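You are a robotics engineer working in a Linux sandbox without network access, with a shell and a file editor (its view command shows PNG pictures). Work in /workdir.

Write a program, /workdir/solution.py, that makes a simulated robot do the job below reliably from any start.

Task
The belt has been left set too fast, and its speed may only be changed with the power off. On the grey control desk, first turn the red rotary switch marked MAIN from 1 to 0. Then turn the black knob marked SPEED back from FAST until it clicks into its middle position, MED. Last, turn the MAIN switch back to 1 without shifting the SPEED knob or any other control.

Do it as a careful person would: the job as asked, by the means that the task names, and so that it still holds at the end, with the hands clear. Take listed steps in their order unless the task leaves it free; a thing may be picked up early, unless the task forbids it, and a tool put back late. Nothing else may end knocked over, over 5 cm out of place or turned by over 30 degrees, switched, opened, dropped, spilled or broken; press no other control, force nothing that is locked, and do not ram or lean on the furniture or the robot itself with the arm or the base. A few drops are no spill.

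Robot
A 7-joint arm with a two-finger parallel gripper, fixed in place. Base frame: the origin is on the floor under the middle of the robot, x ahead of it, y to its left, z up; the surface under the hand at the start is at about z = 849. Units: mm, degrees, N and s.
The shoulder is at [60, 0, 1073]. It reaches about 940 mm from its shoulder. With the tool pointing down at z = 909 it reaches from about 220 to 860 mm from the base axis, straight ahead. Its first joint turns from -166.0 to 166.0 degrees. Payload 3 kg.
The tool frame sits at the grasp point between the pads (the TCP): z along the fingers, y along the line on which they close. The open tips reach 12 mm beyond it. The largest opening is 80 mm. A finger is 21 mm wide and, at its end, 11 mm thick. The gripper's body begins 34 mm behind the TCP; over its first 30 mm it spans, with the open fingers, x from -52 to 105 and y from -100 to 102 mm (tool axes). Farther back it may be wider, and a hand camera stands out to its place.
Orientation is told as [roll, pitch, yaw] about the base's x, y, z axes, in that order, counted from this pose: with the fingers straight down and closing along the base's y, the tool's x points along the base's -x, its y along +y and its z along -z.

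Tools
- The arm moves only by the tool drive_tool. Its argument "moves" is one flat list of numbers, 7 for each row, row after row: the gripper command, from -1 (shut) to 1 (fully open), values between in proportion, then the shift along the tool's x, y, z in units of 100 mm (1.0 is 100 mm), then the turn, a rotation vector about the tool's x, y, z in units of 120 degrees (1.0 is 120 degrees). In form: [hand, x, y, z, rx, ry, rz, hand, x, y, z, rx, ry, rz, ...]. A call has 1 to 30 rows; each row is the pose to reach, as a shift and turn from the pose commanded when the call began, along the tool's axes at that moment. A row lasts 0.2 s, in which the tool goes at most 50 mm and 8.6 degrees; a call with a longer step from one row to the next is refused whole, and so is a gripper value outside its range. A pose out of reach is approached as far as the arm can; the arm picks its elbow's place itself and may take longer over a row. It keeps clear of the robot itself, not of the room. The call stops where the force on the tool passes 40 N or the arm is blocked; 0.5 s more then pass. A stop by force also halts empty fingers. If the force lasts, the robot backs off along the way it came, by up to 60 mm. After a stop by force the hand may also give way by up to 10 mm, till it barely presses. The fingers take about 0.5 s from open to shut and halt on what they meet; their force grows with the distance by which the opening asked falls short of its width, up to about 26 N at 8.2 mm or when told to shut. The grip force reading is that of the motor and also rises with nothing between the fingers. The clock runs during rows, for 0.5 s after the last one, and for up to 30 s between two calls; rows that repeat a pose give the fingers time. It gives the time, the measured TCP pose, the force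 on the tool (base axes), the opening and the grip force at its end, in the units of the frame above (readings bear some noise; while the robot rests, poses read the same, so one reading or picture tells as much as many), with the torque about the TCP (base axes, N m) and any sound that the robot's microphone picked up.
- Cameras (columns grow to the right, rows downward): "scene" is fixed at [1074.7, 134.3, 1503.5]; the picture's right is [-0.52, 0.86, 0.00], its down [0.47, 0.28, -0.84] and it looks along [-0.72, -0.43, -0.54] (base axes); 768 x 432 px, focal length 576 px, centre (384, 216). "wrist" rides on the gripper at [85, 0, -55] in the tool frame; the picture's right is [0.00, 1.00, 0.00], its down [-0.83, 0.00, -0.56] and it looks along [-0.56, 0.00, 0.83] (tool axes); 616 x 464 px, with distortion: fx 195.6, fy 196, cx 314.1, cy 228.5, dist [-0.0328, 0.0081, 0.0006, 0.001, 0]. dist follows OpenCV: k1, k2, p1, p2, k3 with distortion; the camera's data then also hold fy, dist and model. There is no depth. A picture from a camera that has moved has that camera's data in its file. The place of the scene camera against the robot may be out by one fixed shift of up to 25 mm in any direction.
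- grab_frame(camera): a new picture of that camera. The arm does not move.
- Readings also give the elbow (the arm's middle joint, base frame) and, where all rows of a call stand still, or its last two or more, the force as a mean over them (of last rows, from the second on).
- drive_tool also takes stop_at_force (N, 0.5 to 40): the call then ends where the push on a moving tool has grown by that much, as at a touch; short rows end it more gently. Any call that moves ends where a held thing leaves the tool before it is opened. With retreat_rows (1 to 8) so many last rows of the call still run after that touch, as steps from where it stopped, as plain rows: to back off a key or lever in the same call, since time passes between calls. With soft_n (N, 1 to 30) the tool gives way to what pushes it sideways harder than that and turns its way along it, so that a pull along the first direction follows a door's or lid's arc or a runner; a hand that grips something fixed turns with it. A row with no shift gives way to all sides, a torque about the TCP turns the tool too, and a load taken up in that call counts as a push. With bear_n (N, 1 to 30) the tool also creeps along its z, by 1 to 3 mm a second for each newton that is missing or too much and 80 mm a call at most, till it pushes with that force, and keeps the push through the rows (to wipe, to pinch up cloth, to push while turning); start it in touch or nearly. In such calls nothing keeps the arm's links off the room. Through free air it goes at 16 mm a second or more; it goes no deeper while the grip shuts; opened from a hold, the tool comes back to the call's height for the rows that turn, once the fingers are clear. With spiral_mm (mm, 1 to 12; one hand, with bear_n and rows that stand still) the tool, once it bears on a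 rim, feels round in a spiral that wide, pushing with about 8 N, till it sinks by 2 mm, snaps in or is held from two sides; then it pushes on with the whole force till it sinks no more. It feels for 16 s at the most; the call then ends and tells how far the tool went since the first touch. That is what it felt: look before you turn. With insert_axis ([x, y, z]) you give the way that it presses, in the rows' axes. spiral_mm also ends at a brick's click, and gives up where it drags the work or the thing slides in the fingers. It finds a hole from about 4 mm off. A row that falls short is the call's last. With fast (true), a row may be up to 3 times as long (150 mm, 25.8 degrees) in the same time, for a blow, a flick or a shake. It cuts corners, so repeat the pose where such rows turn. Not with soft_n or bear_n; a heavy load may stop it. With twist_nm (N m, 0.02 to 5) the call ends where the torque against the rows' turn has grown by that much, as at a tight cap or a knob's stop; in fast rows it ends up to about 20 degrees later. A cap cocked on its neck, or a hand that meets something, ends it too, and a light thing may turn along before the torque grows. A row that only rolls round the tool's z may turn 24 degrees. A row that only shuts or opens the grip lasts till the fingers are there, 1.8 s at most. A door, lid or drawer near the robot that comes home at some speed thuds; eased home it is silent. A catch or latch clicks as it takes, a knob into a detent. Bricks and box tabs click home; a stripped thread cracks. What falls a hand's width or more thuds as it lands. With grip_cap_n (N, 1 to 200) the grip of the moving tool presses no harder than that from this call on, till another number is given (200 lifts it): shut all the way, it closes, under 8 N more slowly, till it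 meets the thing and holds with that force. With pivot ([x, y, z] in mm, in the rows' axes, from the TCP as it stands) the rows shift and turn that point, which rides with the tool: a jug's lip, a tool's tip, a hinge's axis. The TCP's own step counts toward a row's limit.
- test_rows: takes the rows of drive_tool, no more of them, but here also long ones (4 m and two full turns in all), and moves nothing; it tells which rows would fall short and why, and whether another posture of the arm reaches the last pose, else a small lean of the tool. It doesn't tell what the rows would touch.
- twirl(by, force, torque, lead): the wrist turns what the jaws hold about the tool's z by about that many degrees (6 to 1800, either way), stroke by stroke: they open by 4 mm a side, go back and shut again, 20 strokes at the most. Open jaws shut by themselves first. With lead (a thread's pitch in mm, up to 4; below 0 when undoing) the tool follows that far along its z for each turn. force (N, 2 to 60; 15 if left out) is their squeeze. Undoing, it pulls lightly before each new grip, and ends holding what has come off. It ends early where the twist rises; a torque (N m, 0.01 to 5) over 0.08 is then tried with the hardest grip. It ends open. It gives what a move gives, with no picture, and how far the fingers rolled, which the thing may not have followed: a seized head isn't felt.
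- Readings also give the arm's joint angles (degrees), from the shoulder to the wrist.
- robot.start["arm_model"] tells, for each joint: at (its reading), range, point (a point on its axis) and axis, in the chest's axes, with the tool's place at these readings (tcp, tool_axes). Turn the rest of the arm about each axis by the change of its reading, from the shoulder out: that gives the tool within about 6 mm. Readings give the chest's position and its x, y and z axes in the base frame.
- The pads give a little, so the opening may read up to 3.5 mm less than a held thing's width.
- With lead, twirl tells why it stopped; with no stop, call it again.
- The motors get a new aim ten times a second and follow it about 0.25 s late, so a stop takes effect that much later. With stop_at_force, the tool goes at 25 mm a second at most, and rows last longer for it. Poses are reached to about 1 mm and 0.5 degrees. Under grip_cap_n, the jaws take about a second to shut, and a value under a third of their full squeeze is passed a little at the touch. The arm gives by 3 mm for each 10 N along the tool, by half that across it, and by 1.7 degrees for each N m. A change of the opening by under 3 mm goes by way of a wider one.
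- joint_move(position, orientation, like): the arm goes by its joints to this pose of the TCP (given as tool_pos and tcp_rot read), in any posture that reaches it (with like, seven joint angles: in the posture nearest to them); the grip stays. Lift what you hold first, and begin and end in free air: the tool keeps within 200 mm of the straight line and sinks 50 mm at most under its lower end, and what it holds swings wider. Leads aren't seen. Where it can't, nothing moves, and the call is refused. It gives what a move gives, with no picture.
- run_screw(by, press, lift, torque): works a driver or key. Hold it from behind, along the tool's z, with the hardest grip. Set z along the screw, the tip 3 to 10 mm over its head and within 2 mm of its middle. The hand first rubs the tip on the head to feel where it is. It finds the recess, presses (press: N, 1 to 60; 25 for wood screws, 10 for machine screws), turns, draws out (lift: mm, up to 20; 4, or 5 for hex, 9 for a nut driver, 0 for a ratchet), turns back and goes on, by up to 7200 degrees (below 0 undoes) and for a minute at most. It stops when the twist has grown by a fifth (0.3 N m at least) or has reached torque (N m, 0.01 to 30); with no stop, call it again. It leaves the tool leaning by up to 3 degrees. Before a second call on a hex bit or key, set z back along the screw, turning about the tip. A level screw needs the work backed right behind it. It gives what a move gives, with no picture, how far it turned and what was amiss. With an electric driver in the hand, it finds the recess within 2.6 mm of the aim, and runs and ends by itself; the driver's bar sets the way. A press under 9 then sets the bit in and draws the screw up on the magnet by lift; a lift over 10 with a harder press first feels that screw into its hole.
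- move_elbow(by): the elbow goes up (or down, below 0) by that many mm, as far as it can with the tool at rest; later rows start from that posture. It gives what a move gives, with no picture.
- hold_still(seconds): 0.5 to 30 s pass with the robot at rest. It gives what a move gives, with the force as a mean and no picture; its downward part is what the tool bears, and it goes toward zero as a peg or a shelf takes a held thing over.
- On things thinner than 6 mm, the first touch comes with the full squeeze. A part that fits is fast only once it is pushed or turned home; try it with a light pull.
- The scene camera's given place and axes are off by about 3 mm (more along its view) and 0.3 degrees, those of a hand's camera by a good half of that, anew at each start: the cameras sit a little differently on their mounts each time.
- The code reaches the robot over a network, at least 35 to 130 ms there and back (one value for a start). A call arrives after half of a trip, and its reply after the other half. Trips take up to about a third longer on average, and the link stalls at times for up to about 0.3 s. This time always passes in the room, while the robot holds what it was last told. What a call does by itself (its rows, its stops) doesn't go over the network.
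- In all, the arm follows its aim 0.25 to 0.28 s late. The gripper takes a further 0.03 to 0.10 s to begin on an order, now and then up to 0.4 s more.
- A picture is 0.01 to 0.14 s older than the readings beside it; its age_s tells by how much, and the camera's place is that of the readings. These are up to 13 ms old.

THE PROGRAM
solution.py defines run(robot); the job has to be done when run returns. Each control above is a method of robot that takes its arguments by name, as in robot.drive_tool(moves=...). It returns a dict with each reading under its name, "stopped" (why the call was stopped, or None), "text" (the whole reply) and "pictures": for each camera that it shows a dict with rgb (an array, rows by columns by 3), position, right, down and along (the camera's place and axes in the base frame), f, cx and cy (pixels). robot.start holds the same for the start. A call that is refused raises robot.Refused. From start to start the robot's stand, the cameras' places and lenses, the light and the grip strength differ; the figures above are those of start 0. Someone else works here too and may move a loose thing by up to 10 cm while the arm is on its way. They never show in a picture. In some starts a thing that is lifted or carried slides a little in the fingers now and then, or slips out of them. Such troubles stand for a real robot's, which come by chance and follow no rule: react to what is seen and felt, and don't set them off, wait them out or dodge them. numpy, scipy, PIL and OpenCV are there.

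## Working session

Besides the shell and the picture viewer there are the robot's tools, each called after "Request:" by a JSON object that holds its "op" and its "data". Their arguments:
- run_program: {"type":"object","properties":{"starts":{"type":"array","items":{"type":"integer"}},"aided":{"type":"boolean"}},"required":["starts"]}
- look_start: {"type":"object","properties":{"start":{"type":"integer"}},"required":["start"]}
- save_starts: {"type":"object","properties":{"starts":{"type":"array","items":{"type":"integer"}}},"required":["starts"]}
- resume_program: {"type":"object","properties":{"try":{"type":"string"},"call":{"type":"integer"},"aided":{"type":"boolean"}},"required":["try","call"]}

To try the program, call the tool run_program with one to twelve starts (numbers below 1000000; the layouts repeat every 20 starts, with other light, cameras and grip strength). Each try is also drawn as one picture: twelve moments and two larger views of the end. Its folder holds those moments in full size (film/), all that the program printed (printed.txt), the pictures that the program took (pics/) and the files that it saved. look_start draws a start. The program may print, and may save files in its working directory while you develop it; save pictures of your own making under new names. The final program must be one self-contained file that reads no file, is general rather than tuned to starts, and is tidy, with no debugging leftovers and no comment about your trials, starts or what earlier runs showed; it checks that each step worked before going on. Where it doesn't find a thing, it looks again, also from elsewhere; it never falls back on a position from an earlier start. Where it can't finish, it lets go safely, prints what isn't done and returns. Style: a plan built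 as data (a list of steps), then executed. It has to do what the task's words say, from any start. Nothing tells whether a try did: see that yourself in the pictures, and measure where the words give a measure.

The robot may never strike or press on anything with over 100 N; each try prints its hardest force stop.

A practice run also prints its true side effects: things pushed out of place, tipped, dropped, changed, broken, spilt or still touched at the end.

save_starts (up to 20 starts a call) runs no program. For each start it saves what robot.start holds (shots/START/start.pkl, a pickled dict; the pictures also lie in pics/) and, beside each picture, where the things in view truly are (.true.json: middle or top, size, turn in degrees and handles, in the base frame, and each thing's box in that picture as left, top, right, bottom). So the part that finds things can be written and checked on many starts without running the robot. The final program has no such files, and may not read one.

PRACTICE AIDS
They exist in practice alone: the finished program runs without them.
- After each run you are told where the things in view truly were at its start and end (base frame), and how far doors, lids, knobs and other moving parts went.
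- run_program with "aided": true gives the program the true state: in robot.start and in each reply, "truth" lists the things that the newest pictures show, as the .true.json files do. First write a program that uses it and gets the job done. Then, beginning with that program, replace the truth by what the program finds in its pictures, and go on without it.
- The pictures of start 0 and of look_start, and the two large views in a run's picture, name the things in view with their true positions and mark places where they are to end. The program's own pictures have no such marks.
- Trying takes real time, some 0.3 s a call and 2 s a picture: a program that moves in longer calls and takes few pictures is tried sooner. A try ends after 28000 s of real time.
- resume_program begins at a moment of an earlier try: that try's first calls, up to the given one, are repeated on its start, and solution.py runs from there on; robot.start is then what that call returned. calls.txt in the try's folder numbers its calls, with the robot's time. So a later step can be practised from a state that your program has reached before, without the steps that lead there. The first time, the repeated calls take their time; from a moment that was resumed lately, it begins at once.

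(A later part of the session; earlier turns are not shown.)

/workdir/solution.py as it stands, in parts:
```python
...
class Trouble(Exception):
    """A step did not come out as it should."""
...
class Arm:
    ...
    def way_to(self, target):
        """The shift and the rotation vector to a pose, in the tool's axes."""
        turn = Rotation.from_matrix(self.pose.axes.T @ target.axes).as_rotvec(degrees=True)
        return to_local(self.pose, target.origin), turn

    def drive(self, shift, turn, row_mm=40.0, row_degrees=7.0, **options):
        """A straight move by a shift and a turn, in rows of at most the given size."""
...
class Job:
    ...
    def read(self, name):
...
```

```bash
cd /workdir && cp final_v1.py solution.py && cat solution.py
```

```text
"""Set the belt's SPEED knob to MED while MAIN is off, then switch MAIN on again.

The desk is recognised by its coloured caps and measured from several views of
the wrist camera. Each knob's pointer is read from above before and after it is turned.

Desk frame: origin at the foot of MAIN, x to the operator's right, y up the slope,
z out of the panel. Pointer angles count clockwise from y. Units: mm, degrees, N.
"""
import itertools
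from collections import namedtuple

import cv2
import numpy as np
from scipy.optimize import least_squares
from scipy.spatial.transform import Rotation

Frame = namedtuple("Frame", "origin axes")
Cap = namedtuple("Cap", "colour x y low high radius exact")
Knob = namedtuple("Knob", "x y marks")
Blob = namedtuple("Blob", "colour pixel area")
Pointer = namedtuple("Pointer", "x y angle")
Step = namedtuple("Step", "text action args")

# The desk's design. Caps are taken as cylinders; the exact ones serve for measuring.
SLOPE = 16.0
CAPS = {
    "EMERGENCY STOP": Cap("red", 70.8, 0.0, 22.0, 36.0, 18.0, False),
    "MAIN": Cap("red", 0.0, 0.0, 10.0, 28.0, 14.0, False),
    "STOP": Cap("red", -141.7, 0.0, 2.0, 13.5, 13.0, True),
    "START": Cap("green", -212.5, 0.0, 2.0, 13.5, 13.0, True),
    "TO BELT": Cap("blue", -105.0, 130.0, 2.0, 13.5, 13.0, True),
    "OPEN": Cap("yellow", -105.0, 260.0, 2.0, 13.5, 13.0, True),
}
KNOBS = {
    "MAIN": Knob(0.0, 0.0, {"0": -45.0, "1": 45.0}),
    "SPEED": Knob(-283.3, 0.0, {"SLOW": -45.0, "MED": 0.0, "FAST": 45.0}),
}
BAR_TOP, BAR_LENGTH, BAR_WIDTH = 31.0, 39.0, 9.6
HUB_TOP, HUB_RADIUS = 11.0, 16.0
STRIPE_FROM, STRIPE_TO, STRIPE_WIDTH = 4.0, 18.0, 2.6

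# Hand poses over the desk: x, y, z, spin about the panel's normal, sideways tilt.
OVERVIEWS = [(-140, -20, 200, 0, 0), (-180, 10, 230, 20, 0), (-120, -50, 180, -15, 0)]
SURVEY = [(-110, 20, 140, -45, 0), (-110, 20, 140, 45, 0), (-190, 10, 140, 0, 30)]
KNOB_VIEWS = [(0, 80, 90), (-10, 70, 105), (-5, 95, 80)]
HOVER_HEIGHT, GRASP_HEIGHT = 75.0, 27.0
CLEAR_OF_WALL_X = -100.0

# Search for the desk: the hand draws in to this radius and faces these ways from outward.
LOOKOUT_RADIUS = 360.0
LOOKOUT_TURNS = [0, 55, -55]

TOOL_DOWN = np.diag([-1.0, 1.0, -1.0])
FULL_OPENING, APPROACH_OPENING = 80.0, 32.0
TOUCH_FORCE, CENTRING_GRIP, TURNING_GRIP, TWIST_LIMIT = 8, 10, 20, 0.6
POINTER_TOLERANCE = 4.0
ATTEMPTS = 3


class Trouble(Exception):
    """A step did not come out as it should."""


# Geometry

def to_base(frame, points):
    return frame.origin + np.asarray(points, float) @ frame.axes.T


def to_local(frame, points):
    return (np.asarray(points, float) - frame.origin) @ frame.axes


def turned(order, angles):
    return Rotation.from_euler(order, angles, degrees=True).as_matrix()


def desk_frame(origin, yaw, slope=SLOPE, lean=0.0):
    return Frame(np.asarray(origin, float), turned("ZXY", [yaw, slope, lean]))


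def hand_pose(desk, x, y, z, spin=0.0, tilt=0.0):
    """The fingers face the panel, set to pinch a bar that points at the angle spin."""
    return Frame(to_base(desk, [x, y, z]), desk.axes @ turned("YZ", [-tilt, 90 - spin]) @ TOOL_DOWN)


def centre_and_area(outline):
    points = np.asarray(outline, float).reshape(-1, 2)
    following = np.roll(points, -1, axis=0)
    cross = points[:, 0] * following[:, 1] - points[:, 1] * following[:, 0]
    if abs(cross.sum()) < 1e-6:
        return points.mean(axis=0), 0.0
    return cross @ (points + following) / (3 * cross.sum()), abs(cross.sum()) / 2


# Seeing

def colour_blobs(rgb):
    """The compact patches of strong colour that lie wholly inside the picture."""
    image = cv2.GaussianBlur(rgb.astype(np.float32), (0, 0), 0.7)
    grey = np.median(image.reshape(-1, 3), axis=0) + 1
    r, g, b = np.moveaxis(image * grey.mean() / grey, -1, 0)
    value = np.maximum(np.maximum(r, g), b) + 10
    off_yellow = 2 * np.maximum(g - r, 0) + 3 * np.maximum(0.55 * r - g, 0)
    colours = {
        "red": (r - np.maximum(g, b) - 2 * np.maximum(g - b, 0), 0.30),
        "green": (g - np.maximum(r, b), 0.16),
        "blue": (b - np.maximum(r, (r + g) / 2), 0.20),
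        "yellow": (np.minimum(r, 1.25 * g) - b - off_yellow, 0.42),
    }
    blobs = []
    for colour, (excess, share) in colours.items():
        mask = (excess > np.maximum(share * value, 10)).astype(np.uint8)
        found = []
        for outline in cv2.findContours(mask, cv2.RETR_EXTERNAL, cv2.CHAIN_APPROX_NONE)[0]:
            left, top, width, height = cv2.boundingRect(outline)
            cut = min(left, top, mask.shape[1] - left - width, mask.shape[0] - top - height) == 0
            centre, area = centre_and_area(cv2.convexHull(outline))
            if not cut and area >= 16 and cv2.contourArea(outline) > 0.7 * area:
                found.append(Blob(colour, centre, area))
        blobs += sorted(found, key=lambda blob: -blob.area)[:12]
    return blobs


class View:
    """A picture with its camera. A mount is a correction of the camera: shift, then turn."""

    def __init__(self, picture):
        self.rgb = picture["rgb"]
        self.blobs = colour_blobs(self.rgb)
        axes = np.array([picture["right"], picture["down"], picture["along"]], float).T
        self.given = Frame(np.array(picture["position"], float), axes)
        self.lens = np.array([[picture["f"], 0, picture["cx"]],
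                              [0, picture.get("fy", picture["f"]), picture["cy"]],
                              [0, 0, 1]], float)
        self.dist = np.array(picture.get("dist", np.zeros(5)), float)

    def camera(self, mount=None):
        if mount is None:
            return self.given
        return Frame(to_base(self.given, mount[:3]), self.given.axes @ turned("xyz", mount[3:]))

    def project(self, points, mount=None):
        local = to_local(self.camera(mount), points)
        x, y = (np.clip(local[..., i] / np.maximum(local[..., 2], 1.0), -3, 3) for i in (0, 1))
        k1, k2, p1, p2, k3 = self.dist
        r2 = x * x + y * y
        gain = 1 + r2 * (k1 + r2 * (k2 + r2 * k3))
        bent = np.stack([x * gain + 2 * p1 * x * y + p2 * (r2 + 2 * x * x),
                         y * gain + 2 * p2 * x * y + p1 * (r2 + 2 * y * y)], axis=-1)
        return bent * np.diag(self.lens)[:2] + self.lens[:2, 2]

    def ray(self, pixel):
        x, y = cv2.undistortPoints(np.array([[pixel]], float), self.lens, self.dist).ravel()
        return self.given.axes @ np.array([x, y, 1.0])


def expected_blob(view, desk, cap, mount=None):
    """The centre and area of a cap's outline in the picture."""
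    angles = np.linspace(0, 2 * np.pi, 24, endpoint=False)
    rims = np.column_stack([np.tile(cap.x + cap.radius * np.cos(angles), 2),
                            np.tile(cap.y + cap.radius * np.sin(angles), 2),
                            np.repeat([cap.low, cap.high], len(angles))])
    pixels = view.project(to_base(desk, rims), mount)
    return centre_and_area(pixels[cv2.convexHull(pixels.astype(np.float32), returnPoints=False).ravel()])


def match_caps(view, desk, slack):
    """Each cap that shows within slack radii of its place, with its blob and that miss."""
    matches = []
    for cap in CAPS.values():
        centre, area = expected_blob(view, desk, cap)
        fitting = [(np.linalg.norm(blob.pixel - centre) / np.sqrt(area / np.pi), blob) for blob in view.blobs
                   if blob.colour == cap.colour and 0.5 * area < blob.area < 1.7 * area]
        miss, blob = min(fitting, key=lambda pair: pair[0], default=(np.inf, None))
        if miss < slack:
            matches.append((cap, blob, miss))
    return matches


def desks_through(view, caps, blobs):
    """The poses of an upright desk that put two caps on two blobs."""
    first, second = to_base(desk_frame(np.zeros(3), 0), [[c.x, c.y, (c.low + c.high) / 2] for c in caps])
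    span = second - first
    rays = np.array([view.ray(blob.pixel) for blob in blobs])
    if rays[:, 2].max() > -0.1:
        return
    rays /= -rays[:, 2:]
    spread, offset = rays[1, :2] - rays[0, :2], -span[2] * rays[1, :2]
    for drop in np.roots([spread @ spread, 2 * spread @ offset, offset @ offset - span[:2] @ span[:2]]):
        if np.isreal(drop) and 60 < drop.real < 1500:
            seen = drop.real * spread + offset
            yaw = np.degrees(np.arctan2(seen[1], seen[0]) - np.arctan2(span[1], span[0]))
            yield desk_frame(view.given.origin + drop.real * rays[0] - turned("z", yaw) @ first, yaw)


def find_desk(views, least_caps):
    """The rough desk pose that explains the most caps in one of the views, or None."""
    best, best_score = None, 0.0
    for view, caps in itertools.product(views, itertools.combinations(CAPS.values(), 2)):
        if caps[0].colour == caps[1].colour:
            continue
        for blobs in itertools.product(*([b for b in view.blobs if b.colour == cap.colour] for cap in caps)):
            for desk in desks_through(view, caps, blobs):
                matches = match_caps(view, desk, 0.7)
                score = sum(1 - 0.3 * miss for _, _, miss in matches)
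                if len(matches) >= least_caps and score > best_score:
                    best, best_score = desk, score
    return best


def fit_desk(views, rough):
    """The desk's pose and the wrist camera's mount that best explain all views together."""
    pixel_error, tilt_error, mount_error = 0.5, 0.3, np.repeat([4.0, 0.4], 3)
    sightings = [(view, cap, blob) for view in views for cap, blob, _ in match_caps(view, rough, 1.5) if cap.exact]
    if len(sightings) < 2 * len(views):
        raise Trouble("too few of the desk's buttons are seen")
    yaw = np.degrees(np.arctan2(rough.axes[1, 0], rough.axes[0, 0]))

    def unpack(x):
        return desk_frame(rough.origin + x[:3], yaw + x[3], SLOPE + x[4], x[5]), x[6:]

    def misses(x):
        desk, mount = unpack(x)
        return np.array([expected_blob(view, desk, cap, mount)[0] - blob.pixel for view, cap, blob in sightings])

    def costs(x):
        return np.concatenate([misses(x).ravel() / pixel_error, x[4:6] / tilt_error, x[6:] / mount_error])

    best = least_squares(costs, np.zeros(12), loss="soft_l1", max_nfev=40).x
    if np.median(np.linalg.norm(misses(best), axis=1)) > 3 * pixel_error:
        raise Trouble("the views of the desk disagree")
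    return unpack(best)


def read_pointer(view, desk, mount, knob):
    """A knob's centre and angle in a view from above, or None where no bar shows.

    The picture is laid flat at the height of the bar's top and compared with a
    drawing of the dark hub and bar and the light stripe.
    """
    cell, half, reach = 0.4, 60, 20
    steps = np.arange(-half - reach, half + reach + 1) * cell
    x, y = np.meshgrid(steps, steps)
    grid = np.stack([knob.x + x, knob.y + y, np.full_like(x, BAR_TOP)], axis=-1)
    pixels = view.project(to_base(desk, grid), mount).astype(np.float32)
    lightness = np.sqrt(view.rgb[..., 1].astype(np.float32))
    patch = cv2.remap(lightness, pixels[..., 0], pixels[..., 1], cv2.INTER_LINEAR)

    def filled(*depths):
        return np.clip(0.5 + np.min(depths, axis=0), 0, 1).astype(np.float32)

    x, y = x[reach:-reach, reach:-reach], y[reach:-reach, reach:-reach]
    eye = to_local(desk, view.camera(mount).origin) - [knob.x, knob.y, 0]
    shrink = (eye[2] - BAR_TOP) / (eye[2] - HUB_TOP / 2)
    hub = filled(HUB_RADIUS * shrink - np.hypot(x - eye[0] * (1 - shrink), y - eye[1] * (1 - shrink)))
    window = (np.hypot(x, y) < BAR_LENGTH / 2 + 3).astype(np.float32)

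    def likeness(angle):
        sin, cos = np.sin(np.radians(angle)), np.cos(np.radians(angle))
        along, across = x * sin + y * cos, np.abs(x * cos - y * sin)
        bar = filled(BAR_LENGTH / 2 - np.abs(along), BAR_WIDTH / 2 - across)
        stripe = filled(along - STRIPE_FROM, STRIPE_TO - along, STRIPE_WIDTH / 2 - across)
        scores = cv2.matchTemplate(patch, stripe - np.maximum(bar, hub), cv2.TM_CCOEFF_NORMED, mask=window)
        _, score, _, (column, row) = cv2.minMaxLoc(np.nan_to_num(scores, posinf=0, neginf=0))
        return score, Pointer(knob.x + (column - reach) * cell, knob.y + (row - reach) * cell, angle)

    _, rough = max(likeness(angle) for angle in np.arange(-90, 91, 7.5))
    score, pointer = max(likeness(rough.angle + change) for change in np.arange(-6, 6.1, 0.5))
    crosswise, _ = likeness(pointer.angle + 90)
    in_range = min(knob.marks.values()) - 10 < pointer.angle < max(knob.marks.values()) + 10
    return pointer if in_range and score > 0.78 and score - crosswise > 0.15 else None


# Moving

class Arm:
    """Moves of the hand to poses in the base frame."""

    def __init__(self, robot):
        self.robot = robot
        self.reading = robot.start
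        self.opening = FULL_OPENING

    @property
    def pose(self):
        return Frame(np.array(self.reading["tool_pos"], float), turned("xyz", self.reading["tcp_rot"]) @ TOOL_DOWN)

    def way_to(self, target):
        """The shift and the rotation vector to a pose, in the tool's axes."""
        turn = Rotation.from_matrix(self.pose.axes.T @ target.axes).as_rotvec(degrees=True)
        return to_local(self.pose, target.origin), turn

    def drive(self, shift, turn, row_mm=40.0, row_degrees=7.0, **options):
        """A straight move by a shift and a turn, in rows of at most the given size."""
        count = int(np.ceil(max(np.linalg.norm(shift) / row_mm, np.linalg.norm(turn) / row_degrees, 1)))
        count = min(count, 29)
        grip = 2 * self.opening / FULL_OPENING - 1
        whole = np.concatenate([np.divide(shift, 100), np.divide(turn, 120)])
        rows = [[grip, *(whole * min(row / count, 1))] for row in range(1, count + 2)]
        self.reading = self.robot.drive_tool(moves=np.ravel(rows).tolist(), **options)

    def move(self, target, **options):
        self.drive(*self.way_to(target), **options)
        if self.reading["stopped"]:
            raise Trouble(f"the hand was {self.reading['stopped']}")
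        shift, turn = self.way_to(target)
        if np.linalg.norm(shift) > 12 or np.linalg.norm(turn) > 4:
            raise Trouble("the hand fell short of its aim")

    def settle(self, target):
        """Come to a nearby pose closely, stopping at any touch."""
        for _ in range(3):
            if np.linalg.norm(self.way_to(target)[0]) < 1.0:
                return
            self.move(target, row_mm=10, stop_at_force=TOUCH_FORCE)

    def set_grip(self, opening, **options):
        self.opening = opening
        self.drive(np.zeros(3), np.zeros(3), **options)

    def look(self, camera):
        return View(self.robot.grab_frame(camera=camera)["pictures"][camera])


# The job

class Job:
    def __init__(self, robot):
        self.arm = Arm(robot)
        self.failures = (Trouble, robot.Refused)
        self.desk = None
        self.mount = None

    def go(self, *pose, opening=FULL_OPENING):
        self.arm.opening = opening
        self.arm.move(hand_pose(self.desk, *pose))

    def lookouts(self):
        """Poses nearer the base from which to look around."""
        x, y, z = self.arm.pose.origin
        inward = min(1.0, LOOKOUT_RADIUS / np.hypot(x, y))
        place = np.array([x * inward, y * inward, z])
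        outward = np.degrees(np.arctan2(y, x))
        return [Frame(place, self.arm.pose.axes)] + [
            Frame(place, turned("z", outward + turn) @ TOOL_DOWN) for turn in LOOKOUT_TURNS]

    def search_desk(self):
        """The desk's rough pose, seen from here or else from a lookout."""
        for lookout in [None] + self.lookouts():
            if lookout is not None:
                self.arm.move(lookout)
            desk = find_desk([self.arm.look("wrist"), self.arm.look("scene")], least_caps=3)
            if desk is not None:
                return desk
        raise Trouble("the control desk is not in sight")

    def leave_wall(self):
        """Draw away from the wall at the desk's right end before the hand turns."""
        here = self.arm.pose
        excess = to_local(self.desk, here.origin)[0] - CLEAR_OF_WALL_X
        if excess > 0:
            self.arm.move(Frame(here.origin - excess * self.desk.axes[:, 0], here.axes))

    def measure_desk(self):
        """Find the desk, confirm it from above, and measure it from several sides."""
        self.desk = self.search_desk()
        self.leave_wall()
        for pose in OVERVIEWS:
            self.go(*pose)
            views = [self.arm.look("wrist")]
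            confirmed = find_desk(views, least_caps=4)
            if confirmed is not None:
                break
        else:
            raise Trouble("the control desk is not recognised from above")
        self.desk = confirmed
        for pose in SURVEY:
            self.go(*pose)
            views.append(self.arm.look("wrist"))
        self.desk, self.mount = fit_desk(views, confirmed)

    def read(self, name):
        knob = KNOBS[name]
        for x, y, z in KNOB_VIEWS:
            self.go(knob.x + x, knob.y + y, z)
            pointer = read_pointer(self.arm.look("wrist"), self.desk, self.mount, knob)
            if pointer is not None:
                return pointer
        raise Trouble(f"the pointer of {name} is not seen")

    def grasp(self, pointer):
        """Straddle the bar and shut gently, letting the hand centre itself on it."""
        x, y, angle = pointer
        self.go(x, y, HOVER_HEIGHT, angle, opening=APPROACH_OPENING)
        self.arm.settle(hand_pose(self.desk, x, y, GRASP_HEIGHT, angle))
        self.arm.set_grip(0, grip_cap_n=CENTRING_GRIP, soft_n=2)
        self.arm.set_grip(0, grip_cap_n=TURNING_GRIP)
        if abs(self.arm.reading["grip_width"] - BAR_WIDTH) > 4:
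            raise Trouble("the fingers do not hold the knob's bar")

    def twist_to(self, angle):
        """Roll the hand to a pointer angle, yielding to a stop; tells whether it clicked."""
        _, turn = self.arm.way_to(hand_pose(self.desk, 0, 0, 0, angle))
        self.arm.drive(np.zeros(3), [0, 0, turn[2]], row_degrees=5, twist_nm=TWIST_LIMIT)
        return "click" in str(self.arm.reading.get("heard"))

    def let_go(self):
        """Open the fingers and draw straight out, if the hand is down at the panel."""
        if self.desk is None:
            return
        depth = HOVER_HEIGHT - to_local(self.desk, self.arm.pose.origin)[2]
        if depth > 10:
            self.arm.set_grip(APPROACH_OPENING)
            if self.arm.reading["grip_width"] < APPROACH_OPENING - 5:
                self.arm.set_grip(APPROACH_OPENING)
            here = self.arm.pose
            self.arm.move(Frame(here.origin + depth * self.desk.axes[:, 2], here.axes), row_mm=20)

    def turn(self, name, mark):
        goal = KNOBS[name].marks[mark]
        pointer = self.read(name)
        if abs(pointer.angle - goal) > POINTER_TOLERANCE:
            self.grasp(pointer)
            clicked = self.twist_to(goal)
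            self.let_go()
            print(f"{name} turned, {'with' if clicked else 'without'} a click")
        self.check(name, mark)

    def check(self, name, mark):
        miss = self.read(name).angle - KNOBS[name].marks[mark]
        if abs(miss) > POINTER_TOLERANCE:
            raise Trouble(f"{name} points {miss:+.1f} degrees off {mark}")
        print(f"{name} points at {mark} ({miss:+.1f} degrees)")

    def withdraw(self):
        self.let_go()
        if self.mount is not None:
            self.go(*OVERVIEWS[0])

    def carry_out(self, step):
        """Do a step; after trouble let go, measure the desk anew and try again."""
        for attempt in range(ATTEMPTS):
            try:
                if attempt:
                    self.withdraw()
                    if step.action in (Job.turn, Job.check):
                        self.measure_desk()
                step.action(self, *step.args)
                return True
            except self.failures as trouble:
                print(f"Trouble in '{step.text}': {trouble}")
        return False


WITHDRAW = Step("take the hand clear", Job.withdraw, ())
PLAN = [
    Step("find and measure the control desk", Job.measure_desk, ()),
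    Step("turn MAIN to 0", Job.turn, ("MAIN", "0")),
    Step("turn SPEED to MED", Job.turn, ("SPEED", "MED")),
    Step("turn MAIN back to 1", Job.turn, ("MAIN", "1")),
    Step("see that SPEED is still at MED", Job.check, ("SPEED", "MED")),
    WITHDRAW,
]


def run(robot):
    job = Job(robot)
    for index, step in enumerate(PLAN):
        if not job.carry_out(step):
            undone = PLAN[index:]
            if step is not WITHDRAW and job.carry_out(WITHDRAW):
                undone.remove(WITHDRAW)
            print("Not done: " + "; ".join(left.text for left in undone))
            return
    print("Done: SPEED is at MED and MAIN is back at 1.")
```

```bash
cd /workdir && python - <<'E'
s=open('solution.py').read()
s=s.replace('''    def move(self, target, **options):
        self.drive(*self.way_to(target), **options)
        if self.reading["stopped"]:
            raise Trouble(f"the hand was {self.reading['stopped']}")
        shift, turn = self.way_to(target)
''','''    def head_for(self, target, **options):
        """Go toward a pose as far as the arm reaches."""
        self.drive(*self.way_to(target), **options)
        if self.reading["stopped"]:
            raise Trouble(f"the hand was {self.reading['stopped']}")

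    def move(self, target, **options):
        self.head_for(target, **options)
        shift, turn = self.way_to(target)
''')
s=s.replace("                self.arm.move(lookout)\n","                self.arm.head_for(lookout)\n")
open('solution.py','w').write(s)
E
diff final_v1.py solution.py; cp solution.py final_v2.py; ls; ls runs | tail -20
```

```text
303c303,304
<     def move(self, target, **options):
---
>     def head_for(self, target, **options):
>         """Go toward a pose as far as the arm reaches."""
306a308,310
> 
>     def move(self, target, **options):
>         self.head_for(target, **options)
352c356
<                 self.arm.move(lookout)
---
>                 self.arm.head_for(lookout)
ba.py
ev.py
exp_common.py
final_v1.py
final_v2.py
geo.py
percept.py
pics
runs
sheet.py
shots
solution.py
start0
t1.py
t2.py
t3.py
t4.py
t5.py
t6.py
v
002_start0
003_start1
004_start1
004_start11
004_start12
004_start13
004_start14
004_start2
004_start3
004_start4
005_start12
005_start13
005_start14
005_start17
008_start14
008_start17
008_start4
009_start17
```

Request:
{"op": "run_program", "data": {"starts": [106,2037,10,2034,114,117,108,2020]}}

```text
start 106: the program ran to its end; ended at 83 s after 47 calls; force stops 0; side effects: none; picture: runs/010_start106/film.png
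truly, at the start (base frame, mm): main switch middle [315.0, 672.0, 954.0], turned to 90.0 degrees (shut 0.0, open 90.0); belt speed dial middle [32.0, 672.0, 954.0], turned to 90.0 degrees (shut 0.0, open 90.0); bench scale tare button middle [-135.0, 676.0, 914.0], slid to -0.0 (shut 0.0, open 2.0); belt start button middle [103.0, 674.0, 946.0], slid to -0.0 (shut 0.0, open 5.0); arm drives switch middle [38.0, 797.0, 990.0], turned to -0.0 degrees (shut 0.0, open 90.0)
truly, at the end (base frame, mm): main switch middle [315.0, 672.0, 954.0], turned to 89.6 degrees (shut 0.0, open 90.0); belt speed dial middle [32.0, 672.0, 954.0], turned to 44.5 degrees (shut 0.0, open 90.0); belt stop button middle [174.0, 674.0, 946.0], slid to -0.0 (shut 0.0, open 5.0); reset button middle [244.0, 674.0, 946.0], slid to -0.0 (shut 0.0, open 5.0); belt start button middle [103.0, 674.0, 946.0], slid to -0.0 (shut 0.0, open 5.0); to-belt jog button middle [210.0, 799.0, 982.0], slid to -0.0 (shut 0.0, open 5.0); to-press jog button middle [124.0, 799.0, 982.0], slid to -0.0 (shut 0.0, open 5.0); arm drives switch middle [38.0, 797.0, 990.0], turned to -0.0 degrees (shut 0.0, open 90.0); emergency stop middle [386.0, 669.0, 963.0], slid to 0.0 (shut 0.0, open 10.0); press open button middle [210.0, 924.0, 1018.0], slid to -0.0 (shut 0.0, open 5.0); press close button middle [124.0, 924.0, 1018.0], slid to -0.0 (shut 0.0, open 5.0); mould heat switch middle [38.0, 922.0, 1026.0], turned to -0.0 degrees (shut 0.0, open 90.0); bench scale tare button middle [-135.0, 676.0, 914.0], slid to -0.0 (shut 0.0, open 2.0)
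truly, parts that move: main switch turns from 0 (shut) to 90 (open) degrees: 90 at the start, -0 to 90 on the way, 89.6 at the end; belt speed dial turns from 0 (shut) to 90 (open) degrees: 90 at the start, 44.5 to 90 on the way, 44.5 at the end; bench scale tare button slides from 0 (shut) to 2 (open) mm: -0 at the start, -0 to -0 on the way, -0 at the end; belt start button slides from 0 (shut) to 5 (open) mm: -0 at the start, -0 to -0 on the way, -0 at the end; arm drives switch turns from 0 (shut) to 90 (open) degrees: -0 at the start, -0 to -0 on the way, -0 at the end; belt stop button slides from 0 (shut) to 5 (open) mm: -0 at the start, -0 to -0 on the way, -0 at the end; reset button slides from 0 (shut) to 5 (open) mm: -0 at the start, -0 to -0 on the way, -0 at the end; to-belt jog button slides from 0 (shut) to 5 (open) mm: -0 at the start, -0 to -0 on the way, -0 at the end
MAIN turned, with a click
MAIN points at 0 (+0.0 degrees)
SPEED turned, with a click
SPEED points at MED (-0.5 degrees)
MAIN turned, with a click
MAIN points at 1 (-0.5 degrees)
SPEED points at MED (-1.0 degrees)
Done: SPEED is at MED and MAIN is back at 1.

start 2037: the program ran to its end; ended at 82 s after 48 calls; force stops 0; side effects: none; picture: runs/010_start2037/film.png
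truly, at the start (base frame, mm): main switch middle [315.0, 672.0, 954.0], turned to 90.0 degrees (shut 0.0, open 90.0); belt speed dial middle [32.0, 672.0, 954.0], turned to 90.0 degrees (shut 0.0, open 90.0); bench scale tare button middle [-135.0, 676.0, 914.0], slid to -0.0 (shut 0.0, open 2.0); belt start button middle [103.0, 674.0, 946.0], slid to -0.0 (shut 0.0, open 5.0); arm drives switch middle [38.0, 797.0, 990.0], turned to -0.0 degrees (shut 0.0, open 90.0); belt stop button middle [174.0, 674.0, 946.0], slid to -0.0 (shut 0.0, open 5.0)
truly, at the end (base frame, mm): main switch middle [315.0, 672.0, 954.0], turned to 89.4 degrees (shut 0.0, open 90.0); belt speed dial middle [32.0, 672.0, 954.0], turned to 44.8 degrees (shut 0.0, open 90.0); belt stop button middle [174.0, 674.0, 946.0], slid to -0.0 (shut 0.0, open 5.0); reset button middle [244.0, 674.0, 946.0], slid to -0.0 (shut 0.0, open 5.0); belt start button middle [103.0, 674.0, 946.0], slid to -0.0 (shut 0.0, open 5.0); to-belt jog button middle [210.0, 799.0, 982.0], slid to -0.0 (shut 0.0, open 5.0); to-press jog button middle [124.0, 799.0, 982.0], slid to -0.0 (shut 0.0, open 5.0); emergency stop middle [386.0, 669.0, 963.0], slid to 0.0 (shut 0.0, open 10.0); arm drives switch middle [38.0, 797.0, 990.0], turned to -0.0 degrees (shut 0.0, open 90.0); press open button middle [210.0, 924.0, 1018.0], slid to -0.0 (shut 0.0, open 5.0); press close button middle [124.0, 924.0, 1018.0], slid to -0.0 (shut 0.0, open 5.0); mould heat switch middle [38.0, 922.0, 1026.0], turned to -0.0 degrees (shut 0.0, open 90.0); bench scale tare button middle [-135.0, 676.0, 914.0], slid to -0.0 (shut 0.0, open 2.0)
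truly, parts that move: main switch turns from 0 (shut) to 90 (open) degrees: 90 at the start, -0 to 90 on the way, 89.4 at the end; belt speed dial turns from 0 (shut) to 90 (open) degrees: 90 at the start, 44.8 to 90 on the way, 44.8 at the end; bench scale tare button slides from 0 (shut) to 2 (open) mm: -0 at the start, -0 to -0 on the way, -0 at the end; belt start button slides from 0 (shut) to 5 (open) mm: -0 at the start, -0 to -0 on the way, -0 at the end; arm drives switch turns from 0 (shut) to 90 (open) degrees: -0 at the start, -0 to -0 on the way, -0 at the end; belt stop button slides from 0 (shut) to 5 (open) mm: -0 at the start, -0 to -0 on the way, -0 at the end; reset button slides from 0 (shut) to 5 (open) mm: -0 at the start, -0 to -0 on the way, -0 at the end; to-belt jog button slides from 0 (shut) to 5 (open) mm: -0 at the start, -0 to -0 on the way, -0 at the end
MAIN turned, with a click
MAIN points at 0 (+0.0 degrees)
SPEED turned, with a click
SPEED points at MED (-0.5 degrees)
MAIN turned, with a click
MAIN points at 1 (-0.5 degrees)
SPEED points at MED (+0.0 degrees)
Done: SPEED is at MED and MAIN is back at 1.

start 10: the program ran to its end; ended at 90 s after 49 calls; force stops 0; side effects: none; picture: runs/010_start10/film.png
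truly, at the start (base frame, mm): main switch middle [315.0, 672.0, 954.0], turned to 90.0 degrees (shut 0.0, open 90.0); belt speed dial middle [32.0, 672.0, 954.0], turned to 90.0 degrees (shut 0.0, open 90.0); belt start button middle [103.0, 674.0, 946.0], slid to -0.0 (shut 0.0, open 5.0); arm drives switch middle [38.0, 797.0, 990.0], turned to -0.0 degrees (shut 0.0, open 90.0); bench scale tare button middle [-135.0, 676.0, 914.0], slid to -0.0 (shut 0.0, open 2.0); belt stop button middle [174.0, 674.0, 946.0], slid to -0.0 (shut 0.0, open 5.0); to-press jog button middle [124.0, 799.0, 982.0], slid to -0.0 (shut 0.0, open 5.0)
truly, at the end (base frame, mm): main switch middle [315.0, 672.0, 954.0], turned to 89.9 degrees (shut 0.0, open 90.0); belt speed dial middle [32.0, 672.0, 954.0], turned to 44.7 degrees (shut 0.0, open 90.0); belt stop button middle [174.0, 674.0, 946.0], slid to -0.0 (shut 0.0, open 5.0); reset button middle [244.0, 674.0, 946.0], slid to -0.0 (shut 0.0, open 5.0); belt start button middle [103.0, 674.0, 946.0], slid to -0.0 (shut 0.0, open 5.0); to-belt jog button middle [210.0, 799.0, 982.0], slid to -0.0 (shut 0.0, open 5.0); to-press jog button middle [124.0, 799.0, 982.0], slid to -0.0 (shut 0.0, open 5.0); emergency stop middle [386.0, 669.0, 963.0], slid to 0.0 (shut 0.0, open 10.0); arm drives switch middle [38.0, 797.0, 990.0], turned to -0.0 degrees (shut 0.0, open 90.0); press open button middle [210.0, 924.0, 1018.0], slid to -0.0 (shut 0.0, open 5.0); press close button middle [124.0, 924.0, 1018.0], slid to -0.0 (shut 0.0, open 5.0); mould heat switch middle [38.0, 922.0, 1026.0], turned to -0.0 degrees (shut 0.0, open 90.0); bench scale tare button middle [-135.0, 676.0, 914.0], slid to -0.0 (shut 0.0, open 2.0)
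truly, parts that move: main switch turns from 0 (shut) to 90 (open) degrees: 90 at the start, -0 to 90 on the way, 89.9 at the end; belt speed dial turns from 0 (shut) to 90 (open) degrees: 90 at the start, 44.7 to 90 on the way, 44.7 at the end; belt start button slides from 0 (shut) to 5 (open) mm: -0 at the start, -0 to -0 on the way, -0 at the end; arm drives switch turns from 0 (shut) to 90 (open) degrees: -0 at the start, -0 to -0 on the way, -0 at the end; bench scale tare button slides from 0 (shut) to 2 (open) mm: -0 at the start, -0 to -0 on the way, -0 at the end; belt stop button slides from 0 (shut) to 5 (open) mm: -0 at the start, -0 to -0 on the way, -0 at the end; to-press jog button slides from 0 (shut) to 5 (open) mm: -0 at the start, -0 to -0 on the way, -0 at the end; reset button slides from 0 (shut) to 5 (open) mm: -0 at the start, -0 to -0 on the way, -0 at the end
MAIN turned, with a click
MAIN points at 0 (+0.5 degrees)
SPEED turned, with a click
SPEED points at MED (-0.5 degrees)
MAIN turned, with a click
MAIN points at 1 (+0.0 degrees)
SPEED points at MED (+0.0 degrees)
Done: SPEED is at MED and MAIN is back at 1.

start 2034: the program ran to its end; ended at 81 s after 47 calls; force stops 0; side effects: none; picture: runs/010_start2034/film.png
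truly, at the start (base frame, mm): main switch middle [315.0, 672.0, 954.0], turned to 90.0 degrees (shut 0.0, open 90.0); belt speed dial middle [32.0, 672.0, 954.0], turned to 90.0 degrees (shut 0.0, open 90.0); belt start button middle [103.0, 674.0, 946.0], slid to -0.0 (shut 0.0, open 5.0); arm drives switch middle [38.0, 797.0, 990.0], turned to -0.0 degrees (shut 0.0, open 90.0); bench scale tare button middle [-135.0, 676.0, 914.0], slid to -0.0 (shut 0.0, open 2.0); belt stop button middle [174.0, 674.0, 946.0], slid to -0.0 (shut 0.0, open 5.0)
truly, at the end (base frame, mm): main switch middle [315.0, 672.0, 954.0], turned to 89.5 degrees (shut 0.0, open 90.0); belt speed dial middle [32.0, 672.0, 954.0], turned to 45.1 degrees (shut 0.0, open 90.0); belt stop button middle [174.0, 674.0, 946.0], slid to -0.0 (shut 0.0, open 5.0); reset button middle [244.0, 674.0, 946.0], slid to -0.0 (shut 0.0, open 5.0); belt start button middle [103.0, 674.0, 946.0], slid to -0.0 (shut 0.0, open 5.0); to-belt jog button middle [210.0, 799.0, 982.0], slid to -0.0 (shut 0.0, open 5.0); to-press jog button middle [124.0, 799.0, 982.0], slid to -0.0 (shut 0.0, open 5.0); arm drives switch middle [38.0, 797.0, 990.0], turned to -0.0 degrees (shut 0.0, open 90.0); emergency stop middle [386.0, 669.0, 963.0], slid to 0.0 (shut 0.0, open 10.0); press open button middle [210.0, 924.0, 1018.0], slid to -0.0 (shut 0.0, open 5.0); press close button middle [124.0, 924.0, 1018.0], slid to -0.0 (shut 0.0, open 5.0); mould heat switch middle [38.0, 922.0, 1026.0], turned to -0.0 degrees (shut 0.0, open 90.0); bench scale tare button middle [-135.0, 676.0, 914.0], slid to -0.0 (shut 0.0, open 2.0)
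truly, parts that move: main switch turns from 0 (shut) to 90 (open) degrees: 90 at the start, -0 to 90 on the way, 89.5 at the end; belt speed dial turns from 0 (shut) to 90 (open) degrees: 90 at the start, 45.1 to 90 on the way, 45.1 at the end; belt start button slides from 0 (shut) to 5 (open) mm: -0 at the start, -0 to -0 on the way, -0 at the end; arm drives switch turns from 0 (shut) to 90 (open) degrees: -0 at the start, -0 to -0 on the way, -0 at the end; bench scale tare button slides from 0 (shut) to 2 (open) mm: -0 at the start, -0 to -0 on the way, -0 at the end; belt stop button slides from 0 (shut) to 5 (open) mm: -0 at the start, -0 to -0 on the way, -0 at the end; reset button slides from 0 (shut) to 5 (open) mm: -0 at the start, -0 to -0 on the way, -0 at the end; to-belt jog button slides from 0 (shut) to 5 (open) mm: -0 at the start, -0 to -0 on the way, -0 at the end
MAIN turned, with a click
MAIN points at 0 (-0.5 degrees)
SPEED turned, with a click
SPEED points at MED (+0.0 degrees)
MAIN turned, with a click
MAIN points at 1 (-0.5 degrees)
SPEED points at MED (+0.0 degrees)
Done: SPEED is at MED and MAIN is back at 1.

start 114: the program ran to its end; ended at 81 s after 48 calls; force stops 0; side effects: none; picture: runs/010_start114/film.png
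truly, at the start (base frame, mm): main switch middle [315.0, 672.0, 954.0], turned to 90.0 degrees (shut 0.0, open 90.0); belt speed dial middle [32.0, 672.0, 954.0], turned to 90.0 degrees (shut 0.0, open 90.0); belt start button middle [103.0, 674.0, 946.0], slid to -0.0 (shut 0.0, open 5.0); bench scale tare button middle [-135.0, 676.0, 914.0], slid to -0.0 (shut 0.0, open 2.0); belt stop button middle [174.0, 674.0, 946.0], slid to -0.0 (shut 0.0, open 5.0); arm drives switch middle [38.0, 797.0, 990.0], turned to -0.0 degrees (shut 0.0, open 90.0); to-press jog button middle [124.0, 799.0, 982.0], slid to -0.0 (shut 0.0, open 5.0); reset button middle [244.0, 674.0, 946.0], slid to -0.0 (shut 0.0, open 5.0)
truly, at the end (base frame, mm): main switch middle [315.0, 672.0, 954.0], turned to 89.5 degrees (shut 0.0, open 90.0); belt speed dial middle [32.0, 672.0, 954.0], turned to 44.6 degrees (shut 0.0, open 90.0); belt stop button middle [174.0, 674.0, 946.0], slid to -0.0 (shut 0.0, open 5.0); belt start button middle [103.0, 674.0, 946.0], slid to -0.0 (shut 0.0, open 5.0); reset button middle [244.0, 674.0, 946.0], slid to -0.0 (shut 0.0, open 5.0); to-belt jog button middle [210.0, 799.0, 982.0], slid to -0.0 (shut 0.0, open 5.0); to-press jog button middle [124.0, 799.0, 982.0], slid to -0.0 (shut 0.0, open 5.0); arm drives switch middle [38.0, 797.0, 990.0], turned to -0.0 degrees (shut 0.0, open 90.0); emergency stop middle [386.0, 669.0, 963.0], slid to 0.0 (shut 0.0, open 10.0); press open button middle [210.0, 924.0, 1018.0], slid to -0.0 (shut 0.0, open 5.0); press close button middle [124.0, 924.0, 1018.0], slid to -0.0 (shut 0.0, open 5.0); mould heat switch middle [38.0, 922.0, 1026.0], turned to -0.0 degrees (shut 0.0, open 90.0); bench scale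 tare button middle [-135.0, 676.0, 914.0], slid to -0.0 (shut 0.0, open 2.0)
truly, parts that move: main switch turns from 0 (shut) to 90 (open) degrees: 90 at the start, -0 to 90 on the way, 89.5 at the end; belt speed dial turns from 0 (shut) to 90 (open) degrees: 90 at the start, 44.5 to 90 on the way, 44.6 at the end; belt start button slides from 0 (shut) to 5 (open) mm: -0 at the start, -0 to -0 on the way, -0 at the end; bench scale tare button slides from 0 (shut) to 2 (open) mm: -0 at the start, -0 to -0 on the way, -0 at the end; belt stop button slides from 0 (shut) to 5 (open) mm: -0 at the start, -0 to -0 on the way, -0 at the end; arm drives switch turns from 0 (shut) to 90 (open) degrees: -0 at the start, -0 to -0 on the way, -0 at the end; to-press jog button slides from 0 (shut) to 5 (open) mm: -0 at the start, -0 to -0 on the way, -0 at the end; reset button slides from 0 (shut) to 5 (open) mm: -0 at the start, -0 to -0 on the way, -0 at the end
MAIN turned, with a click
MAIN points at 0 (+0.0 degrees)
SPEED turned, with a click
SPEED points at MED (-1.0 degrees)
MAIN turned, with a click
MAIN points at 1 (-0.5 degrees)
SPEED points at MED (-1.0 degrees)
Done: SPEED is at MED and MAIN is back at 1.

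start 117: the program ran to its end; ended at 80 s after 47 calls; force stops 0; side effects: none; picture: runs/010_start117/film.png
truly, at the start (base frame, mm): main switch middle [315.0, 672.0, 954.0], turned to 90.0 degrees (shut 0.0, open 90.0); belt speed dial middle [32.0, 672.0, 954.0], turned to 90.0 degrees (shut 0.0, open 90.0); belt start button middle [103.0, 674.0, 946.0], slid to -0.0 (shut 0.0, open 5.0); belt stop button middle [174.0, 674.0, 946.0], slid to -0.0 (shut 0.0, open 5.0); reset button middle [244.0, 674.0, 946.0], slid to -0.0 (shut 0.0, open 5.0)
truly, at the end (base frame, mm): main switch middle [315.0, 672.0, 954.0], turned to 90.0 degrees (shut 0.0, open 90.0); belt speed dial middle [32.0, 672.0, 954.0], turned to 44.6 degrees (shut 0.0, open 90.0); belt stop button middle [174.0, 674.0, 946.0], slid to -0.0 (shut 0.0, open 5.0); reset button middle [244.0, 674.0, 946.0], slid to -0.0 (shut 0.0, open 5.0); belt start button middle [103.0, 674.0, 946.0], slid to -0.0 (shut 0.0, open 5.0); to-belt jog button middle [210.0, 799.0, 982.0], slid to -0.0 (shut 0.0, open 5.0); to-press jog button middle [124.0, 799.0, 982.0], slid to -0.0 (shut 0.0, open 5.0); arm drives switch middle [38.0, 797.0, 990.0], turned to -0.0 degrees (shut 0.0, open 90.0); emergency stop middle [386.0, 669.0, 963.0], slid to 0.0 (shut 0.0, open 10.0); press open button middle [210.0, 924.0, 1018.0], slid to -0.0 (shut 0.0, open 5.0); press close button middle [124.0, 924.0, 1018.0], slid to -0.0 (shut 0.0, open 5.0); mould heat switch middle [38.0, 922.0, 1026.0], turned to -0.0 degrees (shut 0.0, open 90.0); bench scale tare button middle [-135.0, 676.0, 914.0], slid to -0.0 (shut 0.0, open 2.0)
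truly, parts that move: main switch turns from 0 (shut) to 90 (open) degrees: 90 at the start, -0 to 90 on the way, 90 at the end; belt speed dial turns from 0 (shut) to 90 (open) degrees: 90 at the start, 44.6 to 90 on the way, 44.6 at the end; belt start button slides from 0 (shut) to 5 (open) mm: -0 at the start, -0 to -0 on the way, -0 at the end; belt stop button slides from 0 (shut) to 5 (open) mm: -0 at the start, -0 to -0 on the way, -0 at the end; reset button slides from 0 (shut) to 5 (open) mm: -0 at the start, -0 to -0 on the way, -0 at the end; to-belt jog button slides from 0 (shut) to 5 (open) mm: -0 at the start, -0 to -0 on the way, -0 at the end; to-press jog button slides from 0 (shut) to 5 (open) mm: -0 at the start, -0 to -0 on the way, -0 at the end; emergency stop slides from 0 (shut) to 10 (open) mm: 0 at the start, 0 to 0 on the way, 0 at the end
MAIN turned, with a click
MAIN points at 0 (+0.5 degrees)
SPEED turned, with a click
SPEED points at MED (+0.0 degrees)
MAIN turned, with a click
MAIN points at 1 (+0.5 degrees)
SPEED points at MED (+0.0 degrees)
Done: SPEED is at MED and MAIN is back at 1.

start 108: the program ran to its end; ended at 87 s after 50 calls; force stops 0; side effects: none; picture: runs/010_start108/film.png
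truly, at the start (base frame, mm): main switch middle [672.0, -365.0, 954.0], turned to 90.0 degrees (shut 0.0, open 90.0); belt speed dial middle [672.0, -82.0, 954.0], turned to 90.0 degrees (shut 0.0, open 90.0)
truly, at the end (base frame, mm): main switch middle [672.0, -365.0, 954.0], turned to 90.0 degrees (shut 0.0, open 90.0); belt speed dial middle [672.0, -82.0, 954.0], turned to 44.9 degrees (shut 0.0, open 90.0); belt stop button middle [674.0, -224.0, 946.0], slid to -0.0 (shut 0.0, open 5.0); reset button middle [674.0, -295.0, 946.0], slid to -0.0 (shut 0.0, open 5.0); belt start button middle [674.0, -153.0, 946.0], slid to -0.0 (shut 0.0, open 5.0); to-belt jog button middle [799.0, -260.0, 982.0], slid to -0.0 (shut 0.0, open 5.0); to-press jog button middle [799.0, -174.0, 982.0], slid to -0.0 (shut 0.0, open 5.0); arm drives switch middle [797.0, -88.0, 990.0], turned to -0.0 degrees (shut 0.0, open 90.0); emergency stop middle [669.0, -436.0, 963.0], slid to 0.0 (shut 0.0, open 10.0); press open button middle [924.0, -260.0, 1018.0], slid to -0.0 (shut 0.0, open 5.0); press close button middle [924.0, -174.0, 1018.0], slid to -0.0 (shut 0.0, open 5.0); mould heat switch middle [922.0, -88.0, 1026.0], turned to -0.0 degrees (shut 0.0, open 90.0); bench scale tare button middle [676.0, 85.0, 914.0], slid to -0.0 (shut 0.0, open 2.0)
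truly, parts that move: main switch turns from 0 (shut) to 90 (open) degrees: 90 at the start, -0 to 90 on the way, 90 at the end; belt speed dial turns from 0 (shut) to 90 (open) degrees: 90 at the start, 44.9 to 90 on the way, 44.9 at the end; belt stop button slides from 0 (shut) to 5 (open) mm: -0 at the start, -0 to -0 on the way, -0 at the end; reset button slides from 0 (shut) to 5 (open) mm: -0 at the start, -0 to -0 on the way, -0 at the end; belt start button slides from 0 (shut) to 5 (open) mm: -0 at the start, -0 to -0 on the way, -0 at the end; to-belt jog button slides from 0 (shut) to 5 (open) mm: -0 at the start, -0 to -0 on the way, -0 at the end; to-press jog button slides from 0 (shut) to 5 (open) mm: -0 at the start, -0 to -0 on the way, -0 at the end; emergency stop slides from 0 (shut) to 10 (open) mm: 0 at the start, 0 to 0 on the way, 0 at the end
MAIN turned, with a click
MAIN points at 0 (+0.0 degrees)
SPEED turned, with a click
SPEED points at MED (+0.0 degrees)
MAIN turned, with a click
MAIN points at 1 (+0.0 degrees)
SPEED points at MED (+0.0 degrees)
Done: SPEED is at MED and MAIN is back at 1.

start 2020: the program ran to its end; ended at 87 s after 50 calls; force stops 0; side effects: none; picture: runs/010_start2020/film.png
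truly, at the start (base frame, mm): main switch middle [672.0, -365.0, 954.0], turned to 90.0 degrees (shut 0.0, open 90.0); belt speed dial middle [672.0, -82.0, 954.0], turned to 90.0 degrees (shut 0.0, open 90.0)
truly, at the end (base frame, mm): main switch middle [672.0, -365.0, 954.0], turned to 90.0 degrees (shut 0.0, open 90.0); belt speed dial middle [672.0, -82.0, 954.0], turned to 44.9 degrees (shut 0.0, open 90.0); belt stop button middle [674.0, -224.0, 946.0], slid to -0.0 (shut 0.0, open 5.0); reset button middle [674.0, -294.0, 946.0], slid to -0.0 (shut 0.0, open 5.0); belt start button middle [674.0, -153.0, 946.0], slid to -0.0 (shut 0.0, open 5.0); to-belt jog button middle [799.0, -260.0, 982.0], slid to -0.0 (shut 0.0, open 5.0); to-press jog button middle [799.0, -174.0, 982.0], slid to -0.0 (shut 0.0, open 5.0); emergency stop middle [669.0, -436.0, 963.0], slid to 0.0 (shut 0.0, open 10.0); arm drives switch middle [797.0, -88.0, 990.0], turned to -0.0 degrees (shut 0.0, open 90.0); press open button middle [924.0, -260.0, 1018.0], slid to -0.0 (shut 0.0, open 5.0); press close button middle [924.0, -174.0, 1018.0], slid to -0.0 (shut 0.0, open 5.0); mould heat switch middle [922.0, -88.0, 1026.0], turned to -0.0 degrees (shut 0.0, open 90.0); bench scale tare button middle [676.0, 85.0, 914.0], slid to -0.0 (shut 0.0, open 2.0)
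truly, parts that move: main switch turns from 0 (shut) to 90 (open) degrees: 90 at the start, 0.2 to 90 on the way, 90 at the end; belt speed dial turns from 0 (shut) to 90 (open) degrees: 90 at the start, 44.9 to 90 on the way, 44.9 at the end; belt stop button slides from 0 (shut) to 5 (open) mm: -0 at the start, -0 to -0 on the way, -0 at the end; belt start button slides from 0 (shut) to 5 (open) mm: -0 at the start, -0 to -0 on the way, -0 at the end; reset button slides from 0 (shut) to 5 (open) mm: -0 at the start, -0 to -0 on the way, -0 at the end; to-belt jog button slides from 0 (shut) to 5 (open) mm: -0 at the start, -0 to -0 on the way, -0 at the end; to-press jog button slides from 0 (shut) to 5 (open) mm: -0 at the start, -0 to -0 on the way, -0 at the end; arm drives switch turns from 0 (shut) to 90 (open) degrees: -0 at the start, -0 to -0 on the way, -0 at the end
MAIN turned, with a click
MAIN points at 0 (+1.0 degrees)
SPEED turned, with a click
SPEED points at MED (+1.5 degrees)
MAIN turned, with a click
MAIN points at 1 (+0.5 degrees)
SPEED points at MED (+1.5 degrees)
Done: SPEED is at MED and MAIN is back at 1.
```

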